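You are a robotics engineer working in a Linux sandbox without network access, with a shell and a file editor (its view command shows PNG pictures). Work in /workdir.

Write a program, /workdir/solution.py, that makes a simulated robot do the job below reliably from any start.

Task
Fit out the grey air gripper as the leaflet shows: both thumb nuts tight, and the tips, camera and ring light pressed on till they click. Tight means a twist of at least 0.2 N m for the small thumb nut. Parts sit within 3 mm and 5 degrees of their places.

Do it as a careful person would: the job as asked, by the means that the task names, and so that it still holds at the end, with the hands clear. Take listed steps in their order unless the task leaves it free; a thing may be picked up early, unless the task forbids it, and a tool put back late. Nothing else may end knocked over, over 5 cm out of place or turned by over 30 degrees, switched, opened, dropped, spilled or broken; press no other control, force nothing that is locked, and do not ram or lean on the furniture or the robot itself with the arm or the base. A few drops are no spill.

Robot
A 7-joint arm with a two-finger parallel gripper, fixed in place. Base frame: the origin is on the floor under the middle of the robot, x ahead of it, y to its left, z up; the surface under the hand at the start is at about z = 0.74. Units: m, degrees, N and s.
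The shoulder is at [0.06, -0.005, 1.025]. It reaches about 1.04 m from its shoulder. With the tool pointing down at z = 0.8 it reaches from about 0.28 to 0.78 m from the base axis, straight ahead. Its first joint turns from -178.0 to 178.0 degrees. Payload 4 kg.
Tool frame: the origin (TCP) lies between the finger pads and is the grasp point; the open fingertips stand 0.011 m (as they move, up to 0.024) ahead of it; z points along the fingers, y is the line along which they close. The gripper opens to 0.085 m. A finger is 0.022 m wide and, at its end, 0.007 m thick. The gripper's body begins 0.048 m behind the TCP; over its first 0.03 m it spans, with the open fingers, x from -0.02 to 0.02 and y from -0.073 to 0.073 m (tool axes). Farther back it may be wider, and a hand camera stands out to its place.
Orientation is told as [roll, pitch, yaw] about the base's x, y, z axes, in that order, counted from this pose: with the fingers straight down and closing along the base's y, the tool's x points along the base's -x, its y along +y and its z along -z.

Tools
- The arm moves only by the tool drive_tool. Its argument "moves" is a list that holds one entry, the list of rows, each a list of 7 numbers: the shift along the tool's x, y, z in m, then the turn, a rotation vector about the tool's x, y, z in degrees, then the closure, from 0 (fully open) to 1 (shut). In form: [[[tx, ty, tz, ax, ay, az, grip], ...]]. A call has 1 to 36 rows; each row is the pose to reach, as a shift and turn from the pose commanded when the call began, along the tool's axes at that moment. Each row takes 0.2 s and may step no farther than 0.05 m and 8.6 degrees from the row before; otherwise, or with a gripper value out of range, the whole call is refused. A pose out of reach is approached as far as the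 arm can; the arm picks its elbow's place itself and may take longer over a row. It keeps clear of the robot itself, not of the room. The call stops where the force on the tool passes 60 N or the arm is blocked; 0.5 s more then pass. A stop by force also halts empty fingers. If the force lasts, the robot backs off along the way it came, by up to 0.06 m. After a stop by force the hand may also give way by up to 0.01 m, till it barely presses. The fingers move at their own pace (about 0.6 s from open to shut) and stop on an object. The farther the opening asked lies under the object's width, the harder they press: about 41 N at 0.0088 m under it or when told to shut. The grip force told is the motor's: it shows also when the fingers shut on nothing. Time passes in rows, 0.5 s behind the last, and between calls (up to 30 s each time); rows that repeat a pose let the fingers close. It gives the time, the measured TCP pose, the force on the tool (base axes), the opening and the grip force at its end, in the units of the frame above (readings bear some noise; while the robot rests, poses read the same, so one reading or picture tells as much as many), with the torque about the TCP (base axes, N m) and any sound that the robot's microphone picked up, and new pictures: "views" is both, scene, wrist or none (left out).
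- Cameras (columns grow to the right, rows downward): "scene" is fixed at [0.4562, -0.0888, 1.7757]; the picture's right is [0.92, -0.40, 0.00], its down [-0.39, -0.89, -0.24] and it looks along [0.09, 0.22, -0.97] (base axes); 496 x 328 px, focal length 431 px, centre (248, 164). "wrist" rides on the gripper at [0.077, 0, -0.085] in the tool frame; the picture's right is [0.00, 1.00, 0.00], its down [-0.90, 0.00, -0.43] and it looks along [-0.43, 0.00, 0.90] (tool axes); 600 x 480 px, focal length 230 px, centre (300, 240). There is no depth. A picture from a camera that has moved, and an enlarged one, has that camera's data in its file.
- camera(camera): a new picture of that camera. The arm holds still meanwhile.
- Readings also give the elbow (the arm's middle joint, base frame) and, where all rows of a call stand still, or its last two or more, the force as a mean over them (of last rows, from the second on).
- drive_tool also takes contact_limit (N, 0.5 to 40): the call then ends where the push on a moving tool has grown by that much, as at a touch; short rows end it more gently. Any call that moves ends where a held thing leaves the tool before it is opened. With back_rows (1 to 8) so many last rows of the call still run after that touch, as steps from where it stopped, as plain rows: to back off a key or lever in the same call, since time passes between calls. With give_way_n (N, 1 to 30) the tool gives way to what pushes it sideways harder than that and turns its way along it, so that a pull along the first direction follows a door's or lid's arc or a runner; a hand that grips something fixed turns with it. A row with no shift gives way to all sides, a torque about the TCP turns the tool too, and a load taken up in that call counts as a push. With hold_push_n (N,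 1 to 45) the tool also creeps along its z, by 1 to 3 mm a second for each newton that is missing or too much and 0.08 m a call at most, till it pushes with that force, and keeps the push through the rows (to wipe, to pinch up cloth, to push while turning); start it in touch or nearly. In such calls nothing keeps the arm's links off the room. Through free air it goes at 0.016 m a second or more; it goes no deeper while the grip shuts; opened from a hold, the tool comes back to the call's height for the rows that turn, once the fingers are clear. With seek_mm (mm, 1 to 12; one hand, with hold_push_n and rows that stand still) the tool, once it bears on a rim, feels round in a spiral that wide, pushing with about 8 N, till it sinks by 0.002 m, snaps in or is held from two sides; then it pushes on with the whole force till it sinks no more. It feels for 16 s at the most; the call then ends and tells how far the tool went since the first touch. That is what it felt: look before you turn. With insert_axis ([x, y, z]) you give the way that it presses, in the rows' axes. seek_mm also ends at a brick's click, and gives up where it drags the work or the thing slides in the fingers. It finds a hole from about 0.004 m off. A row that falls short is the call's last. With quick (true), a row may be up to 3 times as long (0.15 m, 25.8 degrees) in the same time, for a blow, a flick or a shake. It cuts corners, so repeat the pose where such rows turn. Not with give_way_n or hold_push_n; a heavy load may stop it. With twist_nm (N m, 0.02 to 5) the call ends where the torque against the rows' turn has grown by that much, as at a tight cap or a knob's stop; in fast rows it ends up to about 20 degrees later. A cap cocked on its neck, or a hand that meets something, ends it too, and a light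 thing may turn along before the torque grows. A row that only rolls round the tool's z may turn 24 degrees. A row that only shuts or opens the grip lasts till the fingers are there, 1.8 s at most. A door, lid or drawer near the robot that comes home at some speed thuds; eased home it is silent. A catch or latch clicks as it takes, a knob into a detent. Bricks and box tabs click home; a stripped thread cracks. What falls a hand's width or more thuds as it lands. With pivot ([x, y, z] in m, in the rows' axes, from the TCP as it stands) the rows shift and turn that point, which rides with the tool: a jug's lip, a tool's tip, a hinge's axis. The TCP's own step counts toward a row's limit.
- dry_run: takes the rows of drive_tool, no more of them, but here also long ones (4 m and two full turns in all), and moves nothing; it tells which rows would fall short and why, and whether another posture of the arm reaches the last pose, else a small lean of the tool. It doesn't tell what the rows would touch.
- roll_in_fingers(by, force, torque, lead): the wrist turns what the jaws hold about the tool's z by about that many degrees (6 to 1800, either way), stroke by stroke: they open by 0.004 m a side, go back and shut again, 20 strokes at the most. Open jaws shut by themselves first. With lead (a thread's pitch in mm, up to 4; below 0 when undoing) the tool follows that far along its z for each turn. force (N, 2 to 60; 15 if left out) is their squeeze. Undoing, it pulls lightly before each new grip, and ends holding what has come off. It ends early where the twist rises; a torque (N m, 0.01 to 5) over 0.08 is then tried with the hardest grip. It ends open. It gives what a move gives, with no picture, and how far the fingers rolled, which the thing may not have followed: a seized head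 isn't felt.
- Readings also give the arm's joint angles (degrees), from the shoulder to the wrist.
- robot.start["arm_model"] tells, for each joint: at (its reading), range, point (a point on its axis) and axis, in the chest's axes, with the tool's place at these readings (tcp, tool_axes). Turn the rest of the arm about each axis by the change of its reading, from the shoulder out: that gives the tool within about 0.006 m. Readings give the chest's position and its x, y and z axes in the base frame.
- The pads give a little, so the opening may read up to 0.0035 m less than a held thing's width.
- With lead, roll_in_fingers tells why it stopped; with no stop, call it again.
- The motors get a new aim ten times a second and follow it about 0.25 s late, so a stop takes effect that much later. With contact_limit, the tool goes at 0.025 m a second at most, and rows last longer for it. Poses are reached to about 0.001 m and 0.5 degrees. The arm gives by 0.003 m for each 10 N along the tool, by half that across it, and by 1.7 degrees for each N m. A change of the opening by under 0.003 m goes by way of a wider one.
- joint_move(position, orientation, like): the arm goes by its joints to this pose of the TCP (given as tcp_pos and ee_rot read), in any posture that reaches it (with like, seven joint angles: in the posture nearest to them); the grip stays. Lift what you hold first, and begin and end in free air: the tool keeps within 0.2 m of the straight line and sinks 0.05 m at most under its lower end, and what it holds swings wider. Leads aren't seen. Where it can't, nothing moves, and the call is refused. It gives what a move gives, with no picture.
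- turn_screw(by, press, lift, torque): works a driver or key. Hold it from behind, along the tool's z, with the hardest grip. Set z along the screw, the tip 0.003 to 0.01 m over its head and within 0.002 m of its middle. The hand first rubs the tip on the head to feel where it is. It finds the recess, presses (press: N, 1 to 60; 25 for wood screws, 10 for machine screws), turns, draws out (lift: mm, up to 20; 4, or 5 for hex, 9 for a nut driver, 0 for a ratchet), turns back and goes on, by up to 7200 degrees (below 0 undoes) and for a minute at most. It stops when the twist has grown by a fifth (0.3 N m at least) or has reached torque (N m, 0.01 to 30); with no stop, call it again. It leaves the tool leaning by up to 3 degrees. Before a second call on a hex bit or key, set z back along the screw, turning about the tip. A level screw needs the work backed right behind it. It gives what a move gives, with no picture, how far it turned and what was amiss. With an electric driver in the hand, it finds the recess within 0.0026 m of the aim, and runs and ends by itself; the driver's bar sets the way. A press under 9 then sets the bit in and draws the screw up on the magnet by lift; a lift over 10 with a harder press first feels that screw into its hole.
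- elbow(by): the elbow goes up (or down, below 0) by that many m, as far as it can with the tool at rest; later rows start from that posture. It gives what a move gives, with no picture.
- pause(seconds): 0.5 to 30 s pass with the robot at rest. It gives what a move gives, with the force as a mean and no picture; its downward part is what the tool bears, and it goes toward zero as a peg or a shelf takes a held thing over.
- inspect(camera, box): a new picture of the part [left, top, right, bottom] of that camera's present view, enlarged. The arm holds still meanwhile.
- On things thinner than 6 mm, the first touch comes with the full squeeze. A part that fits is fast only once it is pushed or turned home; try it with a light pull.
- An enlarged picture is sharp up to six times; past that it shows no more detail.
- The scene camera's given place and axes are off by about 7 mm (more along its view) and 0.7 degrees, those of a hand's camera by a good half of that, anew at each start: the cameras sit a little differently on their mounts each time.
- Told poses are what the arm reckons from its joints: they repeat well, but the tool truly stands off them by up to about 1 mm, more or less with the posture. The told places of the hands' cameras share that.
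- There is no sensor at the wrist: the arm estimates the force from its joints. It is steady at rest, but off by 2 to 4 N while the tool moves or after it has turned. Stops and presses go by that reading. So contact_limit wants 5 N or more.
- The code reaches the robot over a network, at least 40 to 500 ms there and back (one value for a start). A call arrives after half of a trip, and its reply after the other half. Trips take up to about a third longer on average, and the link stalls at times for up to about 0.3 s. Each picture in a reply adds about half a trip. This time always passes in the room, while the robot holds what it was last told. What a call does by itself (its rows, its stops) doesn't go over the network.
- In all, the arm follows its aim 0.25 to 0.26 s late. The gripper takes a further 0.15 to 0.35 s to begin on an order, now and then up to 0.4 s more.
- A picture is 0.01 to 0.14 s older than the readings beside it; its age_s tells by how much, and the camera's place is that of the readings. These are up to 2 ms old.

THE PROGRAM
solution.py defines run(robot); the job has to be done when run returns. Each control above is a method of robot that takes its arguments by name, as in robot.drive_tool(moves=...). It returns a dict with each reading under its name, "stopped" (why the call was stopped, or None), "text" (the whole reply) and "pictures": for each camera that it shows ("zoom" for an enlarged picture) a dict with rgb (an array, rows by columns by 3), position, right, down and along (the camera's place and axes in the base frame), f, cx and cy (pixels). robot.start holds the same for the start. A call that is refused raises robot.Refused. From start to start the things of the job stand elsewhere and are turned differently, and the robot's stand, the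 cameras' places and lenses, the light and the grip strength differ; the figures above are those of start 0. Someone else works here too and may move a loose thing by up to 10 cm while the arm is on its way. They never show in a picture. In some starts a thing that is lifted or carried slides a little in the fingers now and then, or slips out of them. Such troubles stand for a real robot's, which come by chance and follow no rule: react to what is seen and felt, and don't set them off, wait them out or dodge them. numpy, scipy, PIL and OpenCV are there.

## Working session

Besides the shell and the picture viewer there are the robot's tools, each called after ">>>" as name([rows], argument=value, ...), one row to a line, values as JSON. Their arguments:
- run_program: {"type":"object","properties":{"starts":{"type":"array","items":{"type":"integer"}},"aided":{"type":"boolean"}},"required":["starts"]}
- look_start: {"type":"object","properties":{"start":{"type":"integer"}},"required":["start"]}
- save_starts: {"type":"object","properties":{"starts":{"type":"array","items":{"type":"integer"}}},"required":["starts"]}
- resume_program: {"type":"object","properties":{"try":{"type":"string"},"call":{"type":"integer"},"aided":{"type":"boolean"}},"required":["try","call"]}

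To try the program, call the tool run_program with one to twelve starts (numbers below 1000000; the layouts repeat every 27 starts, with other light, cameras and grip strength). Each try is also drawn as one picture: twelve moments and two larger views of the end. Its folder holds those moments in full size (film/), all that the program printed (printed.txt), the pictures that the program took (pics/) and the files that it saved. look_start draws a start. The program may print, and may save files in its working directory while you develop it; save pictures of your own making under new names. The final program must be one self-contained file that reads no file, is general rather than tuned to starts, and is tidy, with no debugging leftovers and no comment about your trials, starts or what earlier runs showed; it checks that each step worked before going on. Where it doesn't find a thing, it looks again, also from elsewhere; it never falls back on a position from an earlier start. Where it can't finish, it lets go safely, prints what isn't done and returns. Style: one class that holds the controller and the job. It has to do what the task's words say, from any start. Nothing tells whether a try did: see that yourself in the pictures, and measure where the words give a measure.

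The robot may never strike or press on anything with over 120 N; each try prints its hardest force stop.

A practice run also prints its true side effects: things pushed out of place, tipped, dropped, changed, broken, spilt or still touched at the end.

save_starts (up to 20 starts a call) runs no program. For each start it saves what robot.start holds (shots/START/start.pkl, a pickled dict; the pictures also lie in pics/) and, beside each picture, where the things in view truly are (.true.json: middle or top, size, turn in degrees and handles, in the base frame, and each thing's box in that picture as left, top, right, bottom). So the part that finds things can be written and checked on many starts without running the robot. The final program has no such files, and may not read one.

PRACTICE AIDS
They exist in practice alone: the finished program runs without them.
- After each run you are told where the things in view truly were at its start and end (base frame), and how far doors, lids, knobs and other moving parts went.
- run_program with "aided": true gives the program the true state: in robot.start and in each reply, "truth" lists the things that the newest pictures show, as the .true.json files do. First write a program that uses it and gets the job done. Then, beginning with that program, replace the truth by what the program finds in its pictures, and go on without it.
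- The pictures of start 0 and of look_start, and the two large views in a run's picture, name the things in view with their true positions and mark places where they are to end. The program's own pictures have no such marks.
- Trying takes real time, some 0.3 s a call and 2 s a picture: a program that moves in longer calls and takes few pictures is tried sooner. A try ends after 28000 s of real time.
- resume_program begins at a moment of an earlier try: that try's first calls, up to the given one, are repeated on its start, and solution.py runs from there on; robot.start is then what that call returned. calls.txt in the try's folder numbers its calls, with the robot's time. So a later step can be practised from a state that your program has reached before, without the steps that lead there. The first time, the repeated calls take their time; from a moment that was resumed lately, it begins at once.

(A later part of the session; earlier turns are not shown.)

>>> run_program(starts=[204,213,214,215,216,217,218,219,220,221,222,223], aided=true)

```text
start 204: the program ran to its end; ended at 1105 s after 482 calls; force stops 0; side effects: none; picture: runs/042_start204/film.png
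truly, at the start (base frame, m): gripper finger middle [0.68, -0.23, 0.773], turned 111.0 degrees; gripper finger middle [0.42, -0.325, 0.773], turned 138.0 degrees; small thumb nut middle [0.736, 0.215, 0.747], turned -166.0 degrees; rubber tip middle [0.446, 0.035, 0.753], turned -129.0 degrees; small thumb nut middle [0.505, -0.057, 0.747], turned 125.0 degrees; rubber tip middle [0.717, -0.156, 0.753], turned 146.0 degrees; small camera middle [0.779, 0.137, 0.767], turned -154.0 degrees; ring light middle [0.515, -0.24, 0.746], turned -8.0 degrees
truly, at the end (base frame, m): gripper finger middle [0.6, -0.051, 0.868], turned 90.0 degrees; gripper finger middle [0.6, -0.148, 0.868], turned -90.0 degrees; small thumb nut middle [0.6, -0.166, 0.85], turned 172.0 degrees; rubber tip middle [0.6, -0.077, 0.903], turned -128.0 degrees; small thumb nut middle [0.6, -0.034, 0.85], turned 117.0 degrees; rubber tip middle [0.6, -0.122, 0.903], turned -34.0 degrees; small camera middle [0.538, -0.1, 0.823], turned -179.0 degrees; ring light middle [0.538, -0.1, 0.842], turned -8.0 degrees; leaflet middle [0.907, -0.169, 0.873], turned -84.0 degrees
LANDED [154.0, 88.0, 119.0] [([112.0, 134.0, 9.0], 92), ([225.0, -181.0, 33.0], 0)]
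Setback: TEST DROP finger @28
Setback: the finger can't be made out in the fingers @97
LANDED [-43.0, -95.0, 130.0] [([-315.0, 137.0, 7.0], 0), ([-44.0, -96.0, 7.0], 0)]
Setback: TEST DROP thumb nut @143
LANDED [-240.0, 137.0, 110.0] [([-260.0, 139.0, 7.0], 0), ([-66.0, 0.0, 110.0], 0)]
Setback: TEST DROP thumb nut @232
LANDED [33.0, 39.0, 192.0] [([-135.0, -154.0, 13.0], 0), ([189.0, 189.0, 7.0], 89)]
Setback: TEST DROP rubber tip @326
LANDED [224.0, 70.0, 115.0] [([-23.0, 0.0, 163.0], 1), ([274.0, 146.0, 7.0], 89)]
Setback: TEST DROP rubber tip @363
LANDED [56.0, -71.0, 136.0] [([65.0, -71.0, 6.0], 0)]
Setback: TEST DROP ring light @452
The air gripper is fitted out.

start 213: the program ran to its end; ended at 1100 s after 491 calls; force stops 0; side effects: none; picture: runs/042_start213/film.png
truly, at the start (base frame, m): gripper finger middle [0.266, -0.515, 0.773], turned 127.0 degrees; gripper finger middle [0.114, -0.515, 0.773], turned -155.0 degrees; small thumb nut middle [0.382, -0.523, 0.747], turned -24.0 degrees; small thumb nut middle [0.263, -0.615, 0.747], turned 54.0 degrees; rubber tip middle [0.047, -0.573, 0.753], turned -9.0 degrees; small camera middle [0.388, -0.639, 0.767], turned -100.0 degrees; ring light middle [-0.036, -0.659, 0.746], turned 66.0 degrees
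truly, at the end (base frame, m): gripper finger middle [0.198, -0.65, 0.868], turned 0.0 degrees; gripper finger middle [0.102, -0.65, 0.868], turned 180.0 degrees; small thumb nut middle [0.216, -0.65, 0.85], turned -11.0 degrees; rubber tip middle [0.172, -0.65, 0.903], turned -56.0 degrees; small thumb nut middle [0.084, -0.65, 0.85], turned -30.0 degrees; rubber tip middle [0.128, -0.65, 0.903], turned 22.0 degrees; small camera middle [0.15, -0.588, 0.823], turned 0.0 degrees; ring light middle [0.15, -0.588, 0.842], turned 65.0 degrees; leaflet middle [0.252, -0.878, 0.873], turned 168.0 degrees
LANDED [-25.0, 42.0, 139.0] [([-17.0, 98.0, 9.0], 111), ([103.0, -77.0, 13.0], 0)]
Setback: TEST DROP rubber tip @41
LANDED [-66.0, 0.0, 164.0] [([-232.0, -128.0, 7.0], 0), ([-87.0, -60.0, 7.0], 180)]
Setback: TEST DROP thumb nut @89
LANDED [-232.0, -127.0, 110.0] [([-232.0, -129.0, 7.0], 0), ([66.0, -0.0, 110.0], 0)]
Setback: TEST DROP thumb nut @204
LANDED [-185.0, 16.0, 113.0] [([-129.0, 121.0, 7.0], 89), ([103.0, -77.0, 13.0], 0)]
Setback: TEST DROP rubber tip @303
LANDED [-160.0, -160.0, 56.0] [([-167.0, -163.0, 7.0], 89), ([22.0, -0.0, 163.0], 1)]
Setback: TEST DROP rubber tip @340
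LANDED [-179.0, -64.0, 123.0] [([-33.0, -131.0, 14.0], 90)]
Setback: TEST DROP camera @394
Setback: the fingers missed the camera @410
The air gripper is fitted out.

start 214: the program ran to its end; ended at 1090 s after 439 calls; force stops 0; side effects: none; picture: runs/042_start214/film.png
truly, at the start (base frame, m): gripper finger middle [0.677, 0.346, 0.773], turned -55.0 degrees; gripper finger middle [0.48, -0.288, 0.773], turned -139.0 degrees; small thumb nut middle [0.521, -0.035, 0.747], turned 72.0 degrees; rubber tip middle [0.657, 0.19, 0.753], turned -85.0 degrees; small thumb nut middle [0.632, -0.269, 0.747], turned -100.0 degrees; rubber tip middle [0.717, -0.388, 0.753], turned 100.0 degrees; small camera middle [0.59, 0.065, 0.767], turned 5.0 degrees; ring light middle [0.779, -0.336, 0.746], turned -126.0 degrees
truly, at the end (base frame, m): gripper finger middle [0.65, -0.098, 0.868], turned -89.0 degrees; gripper finger middle [0.65, -0.002, 0.868], turned 90.0 degrees; small thumb nut middle [0.65, 0.016, 0.85], turned 60.0 degrees; rubber tip middle [0.65, -0.028, 0.903], turned -83.0 degrees; small thumb nut middle [0.65, -0.116, 0.85], turned -120.0 degrees; rubber tip middle [0.65, -0.072, 0.903], turned 146.0 degrees; small camera middle [0.588, -0.05, 0.823], turned 90.0 degrees; ring light middle [0.588, -0.05, 0.842], turned -132.0 degrees
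LANDED [21.0, 0.0, 182.0] [([-396.0, 26.0, 33.0], 0), ([6.0, -7.0, 129.0], 87)]
Setback: TEST DROP finger @28
LANDED [-15.0, 1.0, 219.0] [([-11.0, 106.0, 9.0], 92), ([-48.0, -0.0, 128.0], 0)]
Setback: TEST DROP finger @131
LANDED [-68.0, -1.0, 161.0] [([-66.0, -0.0, 116.0], 0), ([219.0, -18.0, 7.0], 0)]
Setback: TEST DROP thumb nut @199
LANDED [189.0, -14.0, 110.0] [([-66.0, -0.0, 110.0], 0), ([217.0, -20.0, 7.0], 0)]
Setback: TEST DROP thumb nut @259
Setback: the fingers missed the camera @355
LANDED [-151.0, -4.0, 123.0] [([-146.0, 7.0, 27.0], 0)]
Setback: TEST DROP camera @376
LANDED [102.0, -77.0, 109.0] [([110.0, -72.0, 6.0], 0)]
Setback: TEST DROP ring light @410
The air gripper is fitted out.

start 215: the program ran to its end; ended at 993 s after 463 calls; force stops 0; side effects: none; picture: runs/042_start215/film.png
truly, at the start (base frame, m): gripper finger middle [0.424, 0.234, 0.773], turned -102.0 degrees; gripper finger middle [0.64, -0.139, 0.773], turned 32.0 degrees; small thumb nut middle [0.667, -0.058, 0.747], turned 21.0 degrees; rubber tip middle [0.454, -0.077, 0.753], turned 15.0 degrees; small thumb nut middle [0.715, 0.03, 0.747], turned 134.0 degrees; rubber tip middle [0.633, -0.213, 0.753], turned 11.0 degrees; small camera middle [0.635, 0.117, 0.767], turned 35.0 degrees; ring light middle [0.509, -0.046, 0.746], turned -54.0 degrees
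truly, at the end (base frame, m): gripper finger middle [0.6, -0.048, 0.868], turned -90.0 degrees; gripper finger middle [0.6, 0.048, 0.868], turned 90.0 degrees; small thumb nut middle [0.6, -0.066, 0.85], turned -35.0 degrees; rubber tip middle [0.6, -0.022, 0.903], turned 13.0 degrees; small thumb nut middle [0.6, 0.066, 0.85], turned 143.0 degrees; rubber tip middle [0.6, 0.022, 0.903], turned 9.0 degrees; small camera middle [0.538, 0.0, 0.823], turned 90.0 degrees; ring light middle [0.538, 0.0, 0.842], turned -66.0 degrees; leaflet middle [0.859, 0.079, 0.873], turned -92.0 degrees
LANDED [22.0, 5.0, 181.0] [([-234.0, -176.0, 33.0], 0), ([-26.0, 111.0, 9.0], 92)]
Setback: TEST DROP finger @28
Setback: the fingers missed the finger @44
LANDED [60.0, 68.0, 143.0] [([54.0, 68.0, 7.0], 0), ([-29.0, 115.0, 7.0], 0)]
Setback: TEST DROP thumb nut @135
LANDED [-59.0, 23.0, 162.0] [([67.0, -0.0, 110.0], 0), ([-55.0, 133.0, 7.0], 180)]
Setback: TEST DROP thumb nut @223
LANDED [188.0, 58.0, 112.0] [([23.0, -0.0, 163.0], 0), ([214.0, 32.0, 13.0], 0)]
Setback: TEST DROP rubber tip @368
LANDED [-67.0, -89.0, 147.0] [([-101.0, -94.0, 27.0], 0)]
Setback: TEST DROP camera @405
The air gripper is fitted out.

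start 216: the program ran to its end; ended at 694 s after 308 calls; force stops 0; side effects: none; picture: runs/042_start216/film.png
truly, at the start (base frame, m): gripper finger middle [0.683, 0.259, 0.773], turned -82.0 degrees; gripper finger middle [0.566, 0.021, 0.773], turned 177.0 degrees; small thumb nut middle [0.564, 0.263, 0.747], turned -162.0 degrees; rubber tip middle [0.714, -0.04, 0.753], turned -61.0 degrees; small thumb nut middle [0.54, 0.187, 0.747], turned -49.0 degrees; rubber tip middle [0.619, -0.194, 0.753], turned 126.0 degrees; small camera middle [0.447, 0.341, 0.767], turned 50.0 degrees; ring light middle [0.679, -0.21, 0.746], turned 17.0 degrees
truly, at the end (base frame, m): gripper finger middle [0.65, 0.002, 0.868], turned -89.0 degrees; gripper finger middle [0.65, 0.098, 0.868], turned 90.0 degrees; small thumb nut middle [0.65, -0.016, 0.85], turned -141.0 degrees; rubber tip middle [0.65, 0.028, 0.903], turned 2.0 degrees; small thumb nut middle [0.65, 0.116, 0.85], turned -95.0 degrees; rubber tip middle [0.65, 0.072, 0.903], turned 133.0 degrees; small camera middle [0.588, 0.05, 0.823], turned 90.0 degrees; ring light middle [0.588, 0.05, 0.842], turned 10.0 degrees; leaflet middle [0.936, 0.077, 0.873], turned -76.0 degrees
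LANDED [-80.0, -22.0, 161.0] [([-213.0, -86.0, 7.0], 0), ([-139.0, -74.0, 7.0], 0)]
Setback: TEST DROP thumb nut @80
LANDED [56.0, -35.0, 162.0] [([63.0, -86.0, 7.0], 180), ([-66.0, -0.0, 110.0], 0)]
Setback: TEST DROP thumb nut @137
LANDED [68.0, -72.0, 129.0] [([95.0, -75.0, 6.0], 0)]
Setback: TEST DROP ring light @279
The air gripper is fitted out.

start 217: the program ran to its end; ended at 950 s after 448 calls; force stops 0; side effects: none; picture: runs/042_start217/film.png
truly, at the start (base frame, m): gripper finger middle [0.431, 0.318, 0.773], turned -54.0 degrees; gripper finger middle [0.429, 0.071, 0.773], turned 169.0 degrees; small thumb nut middle [0.768, 0.326, 0.747], turned 119.0 degrees; rubber tip middle [0.492, 0.131, 0.753], turned 46.0 degrees; small thumb nut middle [0.519, 0.207, 0.747], turned 151.0 degrees; rubber tip middle [0.457, -0.073, 0.753], turned 42.0 degrees; small camera middle [0.581, 0.472, 0.767], turned -59.0 degrees; ring light middle [0.62, -0.006, 0.746], turned 12.0 degrees
truly, at the end (base frame, m): gripper finger middle [0.6, 0.052, 0.868], turned -90.0 degrees; gripper finger middle [0.6, 0.148, 0.868], turned 91.0 degrees; small thumb nut middle [0.6, 0.034, 0.85], turned -15.0 degrees; rubber tip middle [0.6, 0.122, 0.903], turned 46.0 degrees; small thumb nut middle [0.6, 0.166, 0.85], turned 58.0 degrees; rubber tip middle [0.601, 0.078, 0.903], turned 42.0 degrees; small camera middle [0.538, 0.1, 0.823], turned -90.0 degrees; ring light middle [0.538, 0.1, 0.842], turned 65.0 degrees; leaflet middle [0.855, 0.054, 0.873], turned -75.0 degrees
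LANDED [17.0, -101.0, 131.0] [([-218.0, -168.0, 33.0], 0), ([98.0, -136.0, 9.0], 92)]
Setback: TEST DROP finger @28
Setback: the finger slipped @45
LANDED [-75.0, -186.0, 131.0] [([-129.0, -137.0, 9.0], 92), ([-48.0, 0.0, 128.0], 0)]
Setback: TEST DROP finger @116
LANDED [-108.0, -80.0, 128.0] [([-225.0, 169.0, 7.0], 0), ([-102.0, 38.0, 7.0], 180)]
Setback: TEST DROP thumb nut @173
Setback: the thumb nut slipped @209
LANDED [68.0, -4.0, 162.0] [([273.0, 205.0, 13.0], 90), ([-66.0, 0.0, 110.0], 0)]
Setback: TEST DROP thumb nut @266
LANDED [-35.0, -77.0, 124.0] [([-86.0, -149.0, 14.0], 90)]
Setback: TEST DROP camera @385
The air gripper is fitted out.

start 218: the program ran to its end; ended at 1008 s after 468 calls; force stops 0; side effects: ag tip0 on the floor; picture: runs/042_start218/film.png
truly, at the start (base frame, m): gripper finger middle [0.69, 0.369, 0.773], turned -33.0 degrees; gripper finger middle [0.595, -0.076, 0.773], turned -153.0 degrees; small thumb nut middle [0.729, -0.033, 0.747], turned 59.0 degrees; rubber tip middle [0.529, 0.235, 0.753], turned 132.0 degrees; small thumb nut middle [0.501, 0.122, 0.747], turned 85.0 degrees; rubber tip middle [0.546, 0.076, 0.753], turned -88.0 degrees; small camera middle [0.394, 0.166, 0.767], turned -142.0 degrees; ring light middle [0.585, -0.154, 0.746], turned -174.0 degrees
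truly, at the end (base frame, m): gripper finger middle [0.65, 0.002, 0.868], turned -90.0 degrees; gripper finger middle [0.65, 0.098, 0.868], turned 90.0 degrees; small thumb nut middle [0.65, -0.016, 0.85], turned 35.0 degrees; rubber tip middle [0.044, -0.473, 0.007], turned 40.0 degrees; small thumb nut middle [0.65, 0.116, 0.85], turned 57.0 degrees; rubber tip middle [0.65, 0.072, 0.903], turned -88.0 degrees; small camera middle [0.394, 0.166, 0.767], turned -142.0 degrees; ring light middle [0.585, -0.154, 0.746], turned -174.0 degrees
LANDED [95.0, -28.0, 169.0] [([-319.0, 41.0, 33.0], 0), ([83.0, -112.0, 9.0], 92)]
Setback: TEST DROP finger @28
LANDED [79.0, 59.0, 161.0] [([84.0, 78.0, 7.0], 0), ([-72.0, -149.0, 7.0], 0)]
Setback: TEST DROP thumb nut @116
LANDED [-71.0, -118.0, 109.0] [([66.0, -0.0, 110.0], 0), ([-71.0, -148.0, 7.0], 0)]
Setback: TEST DROP thumb nut @172
LANDED [22.0, 1.0, 208.0] [([522.0, -608.0, -733.0], 89), ([-22.0, -0.0, 163.0], 1)]
Setback: TEST DROP rubber tip @249
Setback: no rubber tip was found @284
Setback: no rubber tip was found @321
Setback: no rubber tip was found @357
Setback: no rubber tip was found @393
Setback: no rubber tip was found @429
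Setback: no rubber tip was found @465
Not done: rubber tip, camera, ring light

start 219: the program ran to its end; ended at 1223 s after 567 calls; force stops 0; side effects: none; picture: runs/042_start219/film.png
truly, at the start (base frame, m): gripper finger middle [0.569, 0.287, 0.773], turned -144.0 degrees; gripper finger middle [0.499, -0.153, 0.773], turned -76.0 degrees; small thumb nut middle [0.714, 0.067, 0.747], turned -29.0 degrees; rubber tip middle [0.382, 0.002, 0.753], turned 30.0 degrees; small thumb nut middle [0.534, -0.018, 0.747], turned 110.0 degrees; rubber tip middle [0.673, -0.168, 0.753], turned 152.0 degrees; small camera middle [0.498, 0.198, 0.767], turned -115.0 degrees; ring light middle [0.405, -0.11, 0.746], turned 78.0 degrees
truly, at the end (base frame, m): gripper finger middle [0.6, -0.052, 0.868], turned 90.0 degrees; gripper finger middle [0.6, -0.148, 0.868], turned -90.0 degrees; small thumb nut middle [0.6, -0.034, 0.85], turned 95.0 degrees; rubber tip middle [0.6, -0.123, 0.903], turned 14.0 degrees; small thumb nut middle [0.6, -0.166, 0.85], turned -115.0 degrees; rubber tip middle [0.6, -0.078, 0.903], turned -159.0 degrees; small camera middle [0.538, -0.1, 0.823], turned -180.0 degrees; ring light middle [0.538, -0.1, 0.842], turned 79.0 degrees
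Setback: the finger slipped @45
Setback: the finger sits badly in the fingers @68
Setback: the finger slipped @90
LANDED [-72.0, -18.0, 161.0] [([-166.0, 114.0, 7.0], 0), ([-72.0, -92.0, 7.0], 180)]
Setback: TEST DROP thumb nut @143
LANDED [-66.0, 0.0, 162.0] [([-112.0, 87.0, 7.0], 180), ([67.0, -1.0, 110.0], 0)]
Setback: TEST DROP thumb nut @223
LANDED [34.0, 16.0, 208.0] [([-102.0, -218.0, 13.0], 0), ([-40.0, 149.0, 7.0], 89)]
Setback: TEST DROP rubber tip @303
Setback: the rubber tip slipped @320
Setback: the rubber tip slipped @358
Setback: the fingers missed the rubber tip @374
Setback: the rubber tip slipped @426
LANDED [-133.0, -85.0, 122.0] [([-150.0, -84.0, 27.0], 0)]
Setback: TEST DROP camera @520
The air gripper is fitted out.

start 220: the program ran to its end; ended at 1102 s after 561 calls; force stops 0; side effects: ag nut1 on the floor; picture: runs/042_start220/film.png
truly, at the start (base frame, m): gripper finger middle [0.53, 0.374, 0.773], turned 120.0 degrees; gripper finger middle [0.501, 0.148, 0.773], turned 161.0 degrees; small thumb nut middle [0.704, 0.195, 0.747], turned -110.0 degrees; rubber tip middle [0.747, 0.415, 0.753], turned 81.0 degrees; small thumb nut middle [0.597, -0.199, 0.747], turned 10.0 degrees; rubber tip middle [0.443, 0.066, 0.753], turned 53.0 degrees; small camera middle [0.527, 0.039, 0.767], turned -155.0 degrees; ring light middle [0.67, 0.027, 0.746], turned 122.0 degrees
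truly, at the end (base frame, m): gripper finger middle [0.6, 0.052, 0.868], turned -90.0 degrees; gripper finger middle [0.6, 0.148, 0.868], turned 90.0 degrees; small thumb nut middle [0.6, 0.034, 0.85], turned -63.0 degrees; rubber tip middle [0.747, 0.415, 0.753], turned 81.0 degrees; small thumb nut middle [0.187, 0.29, 0.007], turned -135.0 degrees; rubber tip middle [0.443, 0.066, 0.753], turned 53.0 degrees; small camera middle [0.527, 0.039, 0.767], turned -155.0 degrees; ring light middle [0.67, 0.027, 0.746], turned 122.0 degrees
LANDED [-32.0, -41.0, 176.0] [([-274.0, -69.0, 33.0], 0), ([-86.0, -134.0, 9.0], 92)]
Setback: TEST DROP finger @28
LANDED [-94.0, 104.0, 110.0] [([-82.0, 78.0, 7.0], 180), ([299.0, -4.0, 7.0], 0)]
Setback: TEST DROP thumb nut @114
Setback: the thumb nut slipped @151
Setback: the fingers missed the thumb nut @189
Setback: the thumb nut slipped @263
LANDED [7.0, -1.0, 210.0] [([-191.0, -412.0, -733.0], 180)]
Setback: TEST DROP thumb nut @343
Setback: no thumb nut was found @378
Setback: no thumb nut was found @416
Setback: no thumb nut was found @451
Setback: no thumb nut was found @486
Setback: no thumb nut was found @523
Setback: no thumb nut was found @558
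Not done: thumb nut, rubber tip, rubber tip, camera, ring light

start 221: the program ran to its end; ended at 1037 s after 386 calls; force stops 0; side effects: none; picture: runs/042_start221/film.png
truly, at the start (base frame, m): gripper finger middle [0.789, 0.313, 0.773], turned -4.0 degrees; gripper finger middle [0.643, -0.355, 0.773], turned -38.0 degrees; small thumb nut middle [0.548, 0.061, 0.747], turned -173.0 degrees; rubber tip middle [0.595, 0.289, 0.753], turned 89.0 degrees; small thumb nut middle [0.557, -0.061, 0.747], turned 152.0 degrees; rubber tip middle [0.653, -0.119, 0.753], turned 30.0 degrees; small camera middle [0.631, -0.038, 0.767], turned 67.0 degrees; ring light middle [0.769, -0.171, 0.746], turned -105.0 degrees
truly, at the end (base frame, m): gripper finger middle [0.7, -0.048, 0.868], turned -91.0 degrees; gripper finger middle [0.7, 0.048, 0.868], turned 90.0 degrees; small thumb nut middle [0.7, 0.066, 0.85], turned -59.0 degrees; rubber tip middle [0.7, 0.023, 0.903], turned 83.0 degrees; small thumb nut middle [0.7, -0.066, 0.85], turned 130.0 degrees; rubber tip middle [0.7, -0.022, 0.903], turned 20.0 degrees; small camera middle [0.638, 0.0, 0.823], turned -180.0 degrees; ring light middle [0.638, 0.0, 0.842], turned -104.0 degrees; leaflet middle [0.979, -0.085, 0.873], turned -80.0 degrees
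LANDED [-22.0, 0.0, 183.0] [([49.0, -0.0, 128.0], 0), ([-37.0, 4.0, 139.0], 29)]
Setback: TEST DROP finger @49
LANDED [64.0, -57.0, 137.0] [([-61.0, -152.0, 7.0], 0), ([62.0, -91.0, 7.0], 0)]
Setback: TEST DROP thumb nut @102
Setback: the thumb nut slipped @157
LANDED [-54.0, -121.0, 120.0] [([-73.0, -117.0, 7.0], 180), ([67.0, -0.0, 110.0], 0)]
Setback: TEST DROP thumb nut @174
LANDED [43.0, -12.0, 209.0] [([-289.0, -104.0, 13.0], 0), ([68.0, -22.0, 98.0], 0)]
Setback: TEST DROP rubber tip @257
The air gripper is fitted out.

start 222: the program ran to its end; ended at 750 s after 302 calls; force stops 0; side effects: none; picture: runs/042_start222/film.png
truly, at the start (base frame, m): gripper finger middle [0.48, 0.201, 0.773], turned 118.0 degrees; gripper finger middle [0.731, -0.151, 0.773], turned -71.0 degrees; small thumb nut middle [0.675, 0.4, 0.747], turned -97.0 degrees; rubber tip middle [0.737, 0.31, 0.753], turned 93.0 degrees; small thumb nut middle [0.549, -0.053, 0.747], turned 165.0 degrees; rubber tip middle [0.553, 0.052, 0.753], turned -179.0 degrees; small camera middle [0.652, 0.153, 0.767], turned -131.0 degrees; ring light middle [0.578, -0.246, 0.746], turned 20.0 degrees
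truly, at the end (base frame, m): gripper finger middle [0.6, 0.149, 0.868], turned 91.0 degrees; gripper finger middle [0.6, 0.053, 0.868], turned -90.0 degrees; small thumb nut middle [0.6, 0.166, 0.85], turned -117.0 degrees; rubber tip middle [0.6, 0.123, 0.903], turned 94.0 degrees; small thumb nut middle [0.6, 0.034, 0.85], turned -176.0 degrees; rubber tip middle [0.6, 0.079, 0.903], turned -165.0 degrees; small camera middle [0.538, 0.1, 0.823], turned -90.0 degrees; ring light middle [0.538, 0.1, 0.842], turned 20.0 degrees; leaflet middle [0.92, 0.046, 0.873], turned -85.0 degrees
LANDED [88.0, -13.0, 162.0] [([-300.0, 75.0, 7.0], 0), ([116.0, -25.0, 7.0], 0)]
Setback: TEST DROP thumb nut @67
LANDED [-270.0, 65.0, 109.0] [([-300.0, 75.0, 7.0], 0), ([66.0, -0.0, 110.0], 0)]
Setback: TEST DROP thumb nut @129
The air gripper is fitted out.

start 223: the program ran to its end; ended at 1404 s after 595 calls; force stops 0; side effects: none; picture: runs/042_start223/film.png
truly, at the start (base frame, m): gripper finger middle [0.746, 0.137, 0.773], turned -147.0 degrees; gripper finger middle [0.815, -0.181, 0.773], turned -69.0 degrees; small thumb nut middle [0.558, -0.073, 0.747], turned -39.0 degrees; rubber tip middle [0.445, -0.048, 0.753], turned -22.0 degrees; small thumb nut middle [0.574, 0.139, 0.747], turned -6.0 degrees; rubber tip middle [0.549, -0.017, 0.753], turned -33.0 degrees; small camera middle [0.574, 0.229, 0.767], turned -101.0 degrees; ring light middle [0.671, -0.12, 0.746], turned -54.0 degrees
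truly, at the end (base frame, m): gripper finger middle [0.65, -0.048, 0.868], turned -90.0 degrees; gripper finger middle [0.65, 0.048, 0.868], turned 90.0 degrees; small thumb nut middle [0.65, -0.066, 0.85], turned -73.0 degrees; rubber tip middle [0.65, -0.022, 0.903], turned -28.0 degrees; small thumb nut middle [0.65, 0.066, 0.85], turned -35.0 degrees; rubber tip middle [0.65, 0.022, 0.903], turned 116.0 degrees; small camera middle [0.588, 0.0, 0.823], turned -179.0 degrees; ring light middle [0.588, 0.0, 0.842], turned -171.0 degrees; leaflet middle [0.966, 0.012, 0.873], turned -89.0 degrees
LANDED [96.0, 143.0, 141.0] [([48.0, -1.0, 128.0], 0), ([32.0, 148.0, 32.0], 90)]
Setback: TEST DROP finger @50
LANDED [73.0, -92.0, 128.0] [([74.0, -93.0, 7.0], 0), ([-139.0, -76.0, 7.0], 0)]
Setback: TEST DROP thumb nut @120
LANDED [-139.0, -75.0, 120.0] [([66.0, -1.0, 110.0], 0), ([-142.0, -86.0, 7.0], 0)]
Setback: TEST DROP thumb nut @213
LANDED [22.0, -10.0, 207.0] [([82.0, -200.0, 7.0], 89)]
Setback: TEST DROP rubber tip @302
LANDED [130.0, -200.0, 87.0] [([22.0, -1.0, 163.0], 1), ([-23.0, -188.0, 7.0], 89)]
Setback: TEST DROP rubber tip @339
LANDED [-112.0, -72.0, 123.0] [([-97.0, -106.0, 14.0], 90)]
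Setback: TEST DROP camera @398
LANDED [31.0, -70.0, 170.0] [([51.0, -70.0, 6.0], 180)]
Setback: TEST DROP ring light @477
Setback: the ring light sits badly in the fingers @559
The air gripper is fitted out.
```

```bash
cd /workdir && diff -r src /tmp/src_042 && echo same && ls runs | tail -3 && grep -n "def travel" -A24 src/f_job.py
```

```text
same
042_start221
042_start222
042_start223
118:    def travel(self, T):
119-        """Goes up, across and down to T, the slower the less room there is. A part is carried low, round things."""
120-        if wrist_bend(self.tool)[0, 2] < -0.3:
121-            self.straighten()
122-        riders, obstacles = self.riders(), self.obstacles()
123-        floor = (min if self.held else max)(self.aim[2, 3], T[2, 3])
124-
125-        def route(bulge):
126-            path = crossing(swing(self.aim, T, bulge), floor, riders, obstacles)
127-            return max(P[2, 3] for P in path) + 0.12 * abs(bulge), path
128-
129-        def leg(end, top):
130-            room = path_clearance(riders, climb(end, top[2, 3], 15), obstacles, 12)
131-            return climb(end, top[2, 3], np.clip(3 * room, 10, 35)) if top[2, 3] > end[2, 3] + 1 else [end]
132-
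133-        _, across = min(map(route, (0, 50, -50, 100, -100, 150, -150) if self.held else [0]), key=first)
134-        up, down = leg(self.aim, across[0]), leg(T, across[-1])
135-        across = [P for A, B in zip(up[-1:] + across[1:], across[1:]) for P in line(A, B, 48, 8.4)]
136-        self.follow(up + up[-1:] * (len(up) > 1) + across)
137-        if apart(down[-1], T) > 1:
138-            self.follow(down[-2::-1] + [T])
139-
140-    def unwind(self, T):
141-        """Goes to T by the joints, into the plain posture with the elbow up."""
142-        like = [bearing(arm_at(T)[1] - SHOULDER), 45, 0, 70, 0, 65, roll_of(T)]
```

```bash
cd /workdir && cat src/a_geom.py src/b_models.py
```

```text
"""Fits out the air gripper: fingers, thumb nuts, rubber tips, camera and ring light.

Lengths are in millimetres and angles in degrees; metres appear only in the robot's calls.
Poses are 4 x 4 matrices.
"""
import contextlib
import functools
import heapq
import itertools
from operator import itemgetter
from types import SimpleNamespace as Record

import cv2
import numpy as np
from scipy.ndimage import map_coordinates
from scipy.optimize import differential_evolution
from scipy.spatial import ConvexHull
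from scipy.spatial.transform import Rotation

first = itemgetter(0)

# ---------------------------------------------------------------------------- poses


def pose(place=(0, 0, 0), turn=(0, 0, 0)):
    """The pose with this origin, turned by a rotation vector."""
    T = np.eye(4)
    T[:3, :3] = cv2.Rodrigues(np.radians(np.asarray(turn, float)))[0]
    T[:3, 3] = place
    return T


def level(x, y, z, yaw=0.0):
    return pose((x, y, z), (0, 0, yaw))


def inverse(T):
    back = np.eye(4)
    back[:3, :3] = T[:3, :3].T
    back[:3, 3] = -T[:3, 3] @ T[:3, :3]
    return back


def apply(T, points):
    return np.asarray(points, float) @ T[:3, :3].T + T[:3, 3]


def raised(T, by):
    return pose((0, 0, by)) @ T


def turn_of(T):
    return Rotation.from_matrix(T[:3, :3]).as_rotvec(degrees=True)


def apart(A, B):
    return length(A[:3, 3] - B[:3, 3])


def turn_between(A, B):
    return np.degrees(np.arccos(np.clip(((A[:3, :3] * B[:3, :3]).sum() - 1) / 2, -1, 1)))


def bearing(vector):
    return np.degrees(np.arctan2(vector[1], vector[0]))


def angle_between(a, b):
    return np.degrees(np.arctan2(np.linalg.norm(np.cross(a, b)), np.dot(a, b)))


def wrap(angle, period=360.0):
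    return (angle + period / 2) % period - period / 2


def length(vector):
    return np.linalg.norm(vector, axis=-1)


# ---------------------------------------------------------------------------- shapes


def block(xs, ys, zs):
    """Corners of a box with these ranges."""
    return np.array(list(itertools.product(xs, ys, zs)), float)


def turned(profile, x=0.0, y=0.0, sides=40):
    """Corners of a turned piece with this profile of (radius, height)."""
    a = np.arange(sides) * 2 * np.pi / sides
    return np.vstack([np.c_[x + r * np.cos(a), y + r * np.sin(a), np.full(sides, z)] for r, z in profile])


def shape(solids, circles=(), spacing=1.5):
    """A thing made of convex solids and of flat circles (x, y, z, radius, facing up or down).

    It holds each solid's planes, and points along all edges with the two faces that meet there.
    """
    corners, planes, rows = [], [], []

    def add_edge(piece, a, b, face_a, face_b):
        base = sum(map(len, corners))
        span = length(piece[a] - piece[b]) / spacing
        count = max(1, int(span))
        rows.extend((base + a, base + b, (k + 0.5) / count, span / count, *face_a, *face_b) for k in range(count))

    for piece in solids:
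        hull = ConvexHull(piece)
        planes.append(np.unique(hull.equations.round(5), axis=0))
        for i, neighbours in enumerate(hull.neighbors):
            for k, j in enumerate(neighbours):
                if i < j and hull.equations[i, :3] @ hull.equations[j, :3] < 0.9999:
                    add_edge(piece, *np.delete(hull.simplices[i], k), hull.equations[i, :3], hull.equations[j, :3])
        corners.append(piece)
    for x, y, z, radius, up in circles:
        piece = turned([(radius, z)], x, y)
        for k in range(len(piece)):
            add_edge(piece, k, (k + 1) % len(piece), (0, 0, up), (0, 0, up))
        corners.append(piece)
    rows, corners = np.array(rows), np.vstack(corners)
    a, b = corners[rows[:, 0].astype(int)], corners[rows[:, 1].astype(int)]
    bend = (rows[:, 4:7] * rows[:, 7:]).sum(1)
    low, high = corners.min(0), corners.max(0)
    return Record(solids=list(solids), planes=planes, corners=corners, low=low, high=high, middle=(low + high) / 2,
                  radius=length(corners - (low + high) / 2).max(), points=a + rows[:, 2:3] * (b - a),
                  tangents=(b - a) / length(b - a)[:, None], weights=np.sqrt(rows[:, 3]),
                  rows=rows,  #DEV
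                  faces=(rows[:, 4:7], rows[:, 7:]), sharp=(bend < 0.8) | (bend > 0.9999))


def hidden(thing, eye, points, margin=-0.05):
    """Which points the thing, grown by the margin, hides from the eye; all in the thing's frame."""
    out = np.zeros(len(points), bool)
    for planes in thing.planes:
        start = points @ planes[:, :3].T + planes[:, 3] - margin
        rate = planes[:, :3] @ eye + planes[:, 3] - margin - start
        cross = -start / np.where(np.abs(rate) < 1e-9, 1e-9, rate)
        enter = np.where(rate <= -1e-9, cross, 0).max(1, initial=0)
        leave = np.where(rate > -1e-9, cross, 1).min(1, initial=1)
        out |= enter < leave
    return out


def behind(things, eye, points, margin=-0.05):
    """Which points any of these (shape, pose) hides from the eye."""
    out = np.zeros(len(points), bool)
    for thing, T in things:
        out |= hidden(thing, apply(inverse(T), eye), apply(inverse(T), points), margin)
    return out


def lowest(things, T=np.eye(4)):
    """The height of the lowest corner of these (shape, pose), all moved by T."""
    return min(apply(T @ P, thing.corners)[:, 2].min() for thing, P in things)


def distance(thing, points):
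    """How far the points, in the thing's frame, are at least outside it."""
    return np.min([(points @ planes[:, :3].T + planes[:, 3]).max(1) for planes in thing.planes], axis=0)


# ---------------------------------------------------------------------------- the robot

TABLE = 740.0
SHOULDER = np.array([60.0, 0.0, 1025.0])
UPPER_ARM, FOREARM, WRIST_BEHIND = 420.8, 314.3, 309.5
EASY_REACH, WRIST_REACH, WRIST_BEND = 718.0, 732.0, 111.0
FULL_OPENING = 85.2
UP = np.array([0.0, 0.0, 1.0])
POINTING_DOWN = np.diag([-1.0, 1.0, -1.0, 1.0])
HAND_EYE = np.array([77.0, 0.0, -85.0])
NOMINAL_MOUNT = pose((77, 0, -85), (0, -25.5, 0)) @ level(0, 0, 0, 90)  #DEV


def tip_ahead(opening):
    """How far the fingertips stand ahead of the TCP; they swing forward as they shut."""
    return np.sqrt(57.5 ** 2 - (opening / 2 - 5.7) ** 2) - 33.0


def slab(half_depth, outline):
    """Corners of a plate with this outline in y and z."""
    return np.array([(x, y, z) for x in (-half_depth, half_depth) for y, z in outline], float)


@functools.lru_cache(None)
def hand_shape(opening, whole=True):
    """The gripper in the tool's frame; the whole hand has the camera and the wrist too."""
    h, t = opening / 2, tip_ahead(opening)
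    swing = np.radians(46 * (1 - opening / FULL_OPENING) - 7)
    ky, kz = 30.6 + 31.7 * np.cos(swing), -83.5 + 31.7 * np.sin(swing)
    side = [np.vstack([block((-x, x), (h, h + 7.5), (t - z,)) for x, z in ((9, 0), (11, 2), (11, 38))]),
            slab(7.5, [(h + 7, t - 7), (h + 12, t - 9), (h + 14.5, t - 14), (h + 14.5, t - 45), (h + 7, t - 45)]),
            slab(14, [(h + 2, t - 38), (h + 14, t - 38), (h + 30, t - 46), (h + 32, t - 51), (ky + 6, kz + 3),
                      (ky + 5, kz - 5), (31, -92), (20, -80)]),
            slab(19.5, [(h + 2, t - 39), (h + 12, t - 39), (h + 14, t - 46), (20, -82), (7, -78)])]
    palm = np.vstack([block((-17, 17), (-22, 22), (-62,)), turned([(41, -84), (41, -142)], sides=12)])
    rest = [turned([(41, -142), (48, -200), (48, -350)], sides=8), block((-54, -30), (-21, 21), (-114, -76)),
            np.vstack([block((60, 102), (-17, 17), (-116, -74)), block((36,), (-6, 6), (-124, -110))]),
            block((30, 80), (-48, 48), (-162, -134))]
    return shape(side + [piece * (1, -1, 1) for piece in side] + [palm] + rest * whole, spacing=5)


# ---------------------------------------------------------------------------- the things
# The body's x runs along its jaws, and the camera's socket is on its -y side.

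JAW_TOP, STUD_X, SOCKET_Y, NUT_SEAT = 95.0, 66.0, -62.0, 103.0
THREAD_PITCH, THREAD_LENGTH = 1.0, 6.3


def both_sides(solids):
    return solids + [piece * (-1, 1, 1) for piece in solids]


BODY = shape([block((-85.4, 85.4), (-25.7, 25.7), (30.7, 84.6)), turned([(43.8, 0), (43.8, 4.9)], sides=60),
              turned([(28.6, 4.9), (28.6, 30.7)]), block((-18.9, 18.9), (-81, -25.7), (49.6, 54.3)),
              block((-19, 19), (-81, -78.4), (54.3, 64.1)), block((-19, 19), (-45.5, -42.9), (54.3, 64.1))]
             + both_sides([block((16.45, 19.05), (-81, -42.9), (54.3, 64.1)),
                           block((14.5, 81.3), (-12.4, 12.4), (84.6, JAW_TOP)),
                           turned([(2.92, JAW_TOP), (2.92, 114.6), (2, 115.9)], STUD_X),
                           turned([(2.45, JAW_TOP), (2.45, 100.2), (1.25, 101.9)], 40)]))
AIR_FITTINGS = shape(both_sides([block((49.5, 60.5), (-38, -26), (39, 52))]))
BODY_BULK = shape([block((-86, 86), (-26, 26), (30, 85)), turned([(45, 0), (45, 6)], sides=16),
                   turned([(29.5, 6), (29.5, 30)], sides=12), block((-19, 19), (-81, -26), (49, 55)),
                   block((-19, 19), (-81, -43), (55, 64.5)), block((-82, 82), (-13, 13), (85, JAW_TOP))]
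                  + both_sides([block((63, 69), (-3, 3), (JAW_TOP, 116))]) + AIR_FITTINGS.solids, spacing=4)
BODY_LEE = shape([block((-86, 86), (0, 56), (0, 20))], spacing=50)
BODY_SURROUND = shape([block((-110, 110), (62, 95), (-1, 1)), block((-60, 60), (-140, -106), (-1, 1))]
                      + both_sides([block((111, 146), (-70, 70), (-1, 1)), block((52, 111), (-100, -62), (-1, 1))]),
                      spacing=50)
LEAFLET_PROFILE = [(-96.5, 0), (60, 265), (63, 263), (-93, 0)]
LEAFLET_FACE = shape([slab(210, LEAFLET_PROFILE)], spacing=8)
LEAFLET_SURROUND = shape([block((-240, 240), (-150, -108), (-1, 1))]
                         + both_sides([slab(20, LEAFLET_PROFILE) + (240, 0, 0)]), spacing=50)
LEAFLET_BULK = shape([slab(220, [(-101, 0), (53, 275), (70, 275), (108, 0)])], spacing=8)


def on_table(thing, turn):
    """The pose in which a thing that is turned so touches the table."""
    return raised(pose(turn=turn), TABLE - lowest([(thing, pose(turn=turn))]))


def kind_of_part(name, blocks, profiles, circles, colour, grips, spin, rests, entry, dark=False, snaps=True):
    """A sort of part. It stands on its origin, and looks the same after each spin about its z.

    It is made of blocks, of turned profiles that each stand at some x, and of flat circles. The colour is a test of a
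    pixel's tints, and a dark part has black pieces too. A grip is (width, the ends of the line that the pads bear on,
    bearings of the hand, cost). The rests are the turns in which it can lie when it has toppled, and the entry is how
    far it slides onto its seat.
    """
    def solids(sides):
        return [block(*ranges) for ranges in blocks] + [turned(profile, x, sides=sides) for x, profile in profiles]

    bulk = shape(solids(16), spacing=4)
    grips = [Record(width=width, spots=np.linspace(a, b, 20), span=length(np.subtract(a, b)), bearings=bearings,
                    round=len(bearings) > 2, cost=cost) for width, a, b, bearings, cost in grips]
    return Record(name=name, shape=shape(solids(40), circles, spacing=1.0), bulk=bulk, colour=colour, dark=dark,
                  grips=grips, spin=spin, spins=[level(0, 0, 0, yaw) for yaw in range(0, 360, spin)],
                  rests=[on_table(bulk, turn) for turn in [(0, 0, 0), *rests]], entry=entry, snaps=snaps)


def is_blue(red, blue, bright):
    return np.where(bright > 0.15, (blue - red > 0.58) & (blue > 0.25), (blue - red > 0.75) & (blue > 0.42))


def is_brass(red, blue, bright):
    return np.where(bright > 0.3, blue - red < 0.07, blue < -0.3) & (red > -0.25) & (red < 0.45)


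def is_orange(red, blue, bright):
    return red > 0.5


def is_green(red, blue, bright):
    return (red < -0.35) & (blue < 0.1)


def is_black_or_white(red, blue, bright):
    return ((blue - red > 0.08) & (blue - red < 0.5) & (red > -0.3)) | (bright < -0.9)


def is_grey(red, blue, bright):
    return (blue - red > 0.19) | (bright < -1.0)


def is_paper(red, blue, bright):
    return (blue - red > 0.075) & (blue - red < 0.195) & (bright > -1.0)


ANY_SPIN = 15
FINGER = kind_of_part(
    "finger", blocks=[((-31.7, 31.7), (-9.75, 9.75), (0, 7.9)), ((-31.6, -20.4), (-7.85, 7.85), (7.9, 54.7))],
    profiles=[(-26, [(3, 54.7), (3, 63.8), (1.8, 66)])], circles=[(-8, 0, 7.9, 3.05, 1), (18, 0, 7.9, 3.55, 1)],
    grips=[(16, (-26, 0, 14), (-26, 0, 54), (0, 180), 0), (12, (-26, 0, 14), (-26, 0, 54), (90, 270), 1.5),
           (20, (0, 0, 4), (30, 0, 4), (0, 180), 4), (6, (-26, 0, 56), (-26, 0, 64), range(0, 360, 30), 5)],
    colour=is_blue, spin=360, rests=[(92, 0, 0), (-92, 0, 0), (0, -90, 0), (0, 134, 0)], entry=21, dark=True,
    snaps=False)
NUT = kind_of_part(
    "thumb nut", blocks=[],
    profiles=[(0, [(8.1, 0), (8.1, 4.9)]), (0, [(12.3, 4.9), (12.8, 5.7), (12.8, 14.1), (12.3, 14.9)])],
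    circles=[(0, 0, 14.9, 3.3, 1), (0, 0, 0, 3.3, -1)], grips=[(26, (0, 0, 5.5), (0, 0, 14.5), (0,), 0)],
    colour=is_brass, spin=ANY_SPIN, rests=[(0, 90, 0), (0, 180, 0), (0, 44, 0)], entry=6.7, snaps=False)
TIP = kind_of_part(
    "rubber tip", blocks=[], profiles=[(0, [(7.5, 0), (7.5, 17.8), (4.3, 25.3)])], circles=[(0, 0, 0, 3.3, -1)],
    grips=[(15, (0, 0, 2), (0, 0, 17.5), (0,), 0)], colour=is_orange, spin=ANY_SPIN, rests=[(0, 90, 0)], entry=11)
CAMERA = kind_of_part(
    "camera", blocks=[((-14.25, 14.25), (-14.25, 14.25), (0, 29.5))],
    profiles=[(0, [(13, 29.5), (13, 39.6)]), (0, [(10.05, 39.6), (10.05, 52), (8.85, 54.6)])], circles=[],
    grips=[(29, (0, 0, 11), (0, 0, 29), (0,), 0), (20, (0, 0, 41), (0, 0, 52), range(0, 90, 15), 3.5)],
    colour=is_green, spin=90, rests=[(0, 90, 0)], entry=10.6, dark=True)
RING = kind_of_part(
    "ring light", blocks=[], profiles=[(0, [(22, 0), (22, 12)])],
    circles=[(0, 0, 12.95, 20.5, 1), (0, 0, 12.95, 12.35, 1), (0, 0, 12, 10.4, 1), (0, 0, 0, 10.4, -1)],
    grips=[(44, (0, 0, 1.5), (0, 0, 12), (0,), 0)],
    colour=is_black_or_white, spin=ANY_SPIN, rests=[(0, 90, 0), (0, 180, 0)], entry=15, dark=True)
KINDS = (FINGER, NUT, TIP, CAMERA, RING)


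def leaflet_seats():
    """Where the parts go: each on the body, or on the part of another seat. A nut's seat is the start of its thread."""
    def seat(kind, local, host=None):
        return Record(kind=kind, local=local, host=host, pose=None, fast=False)

    fingers = [seat(FINGER, level(0, 0, 0, yaw) @ level(48, 0, JAW_TOP)) for yaw in (0, 180)]
    camera = seat(CAMERA, level(0, SOCKET_Y, 55.2))
    nuts = [seat(NUT, level(x, 0, NUT_SEAT + THREAD_LENGTH)) for x in (STUD_X, -STUD_X)]
    tips = [seat(TIP, level(-26, 0, 55), finger) for finger in fingers]
    return [*fingers, *nuts, *tips, camera, seat(RING, level(0, 0, 40.1), camera)]
```

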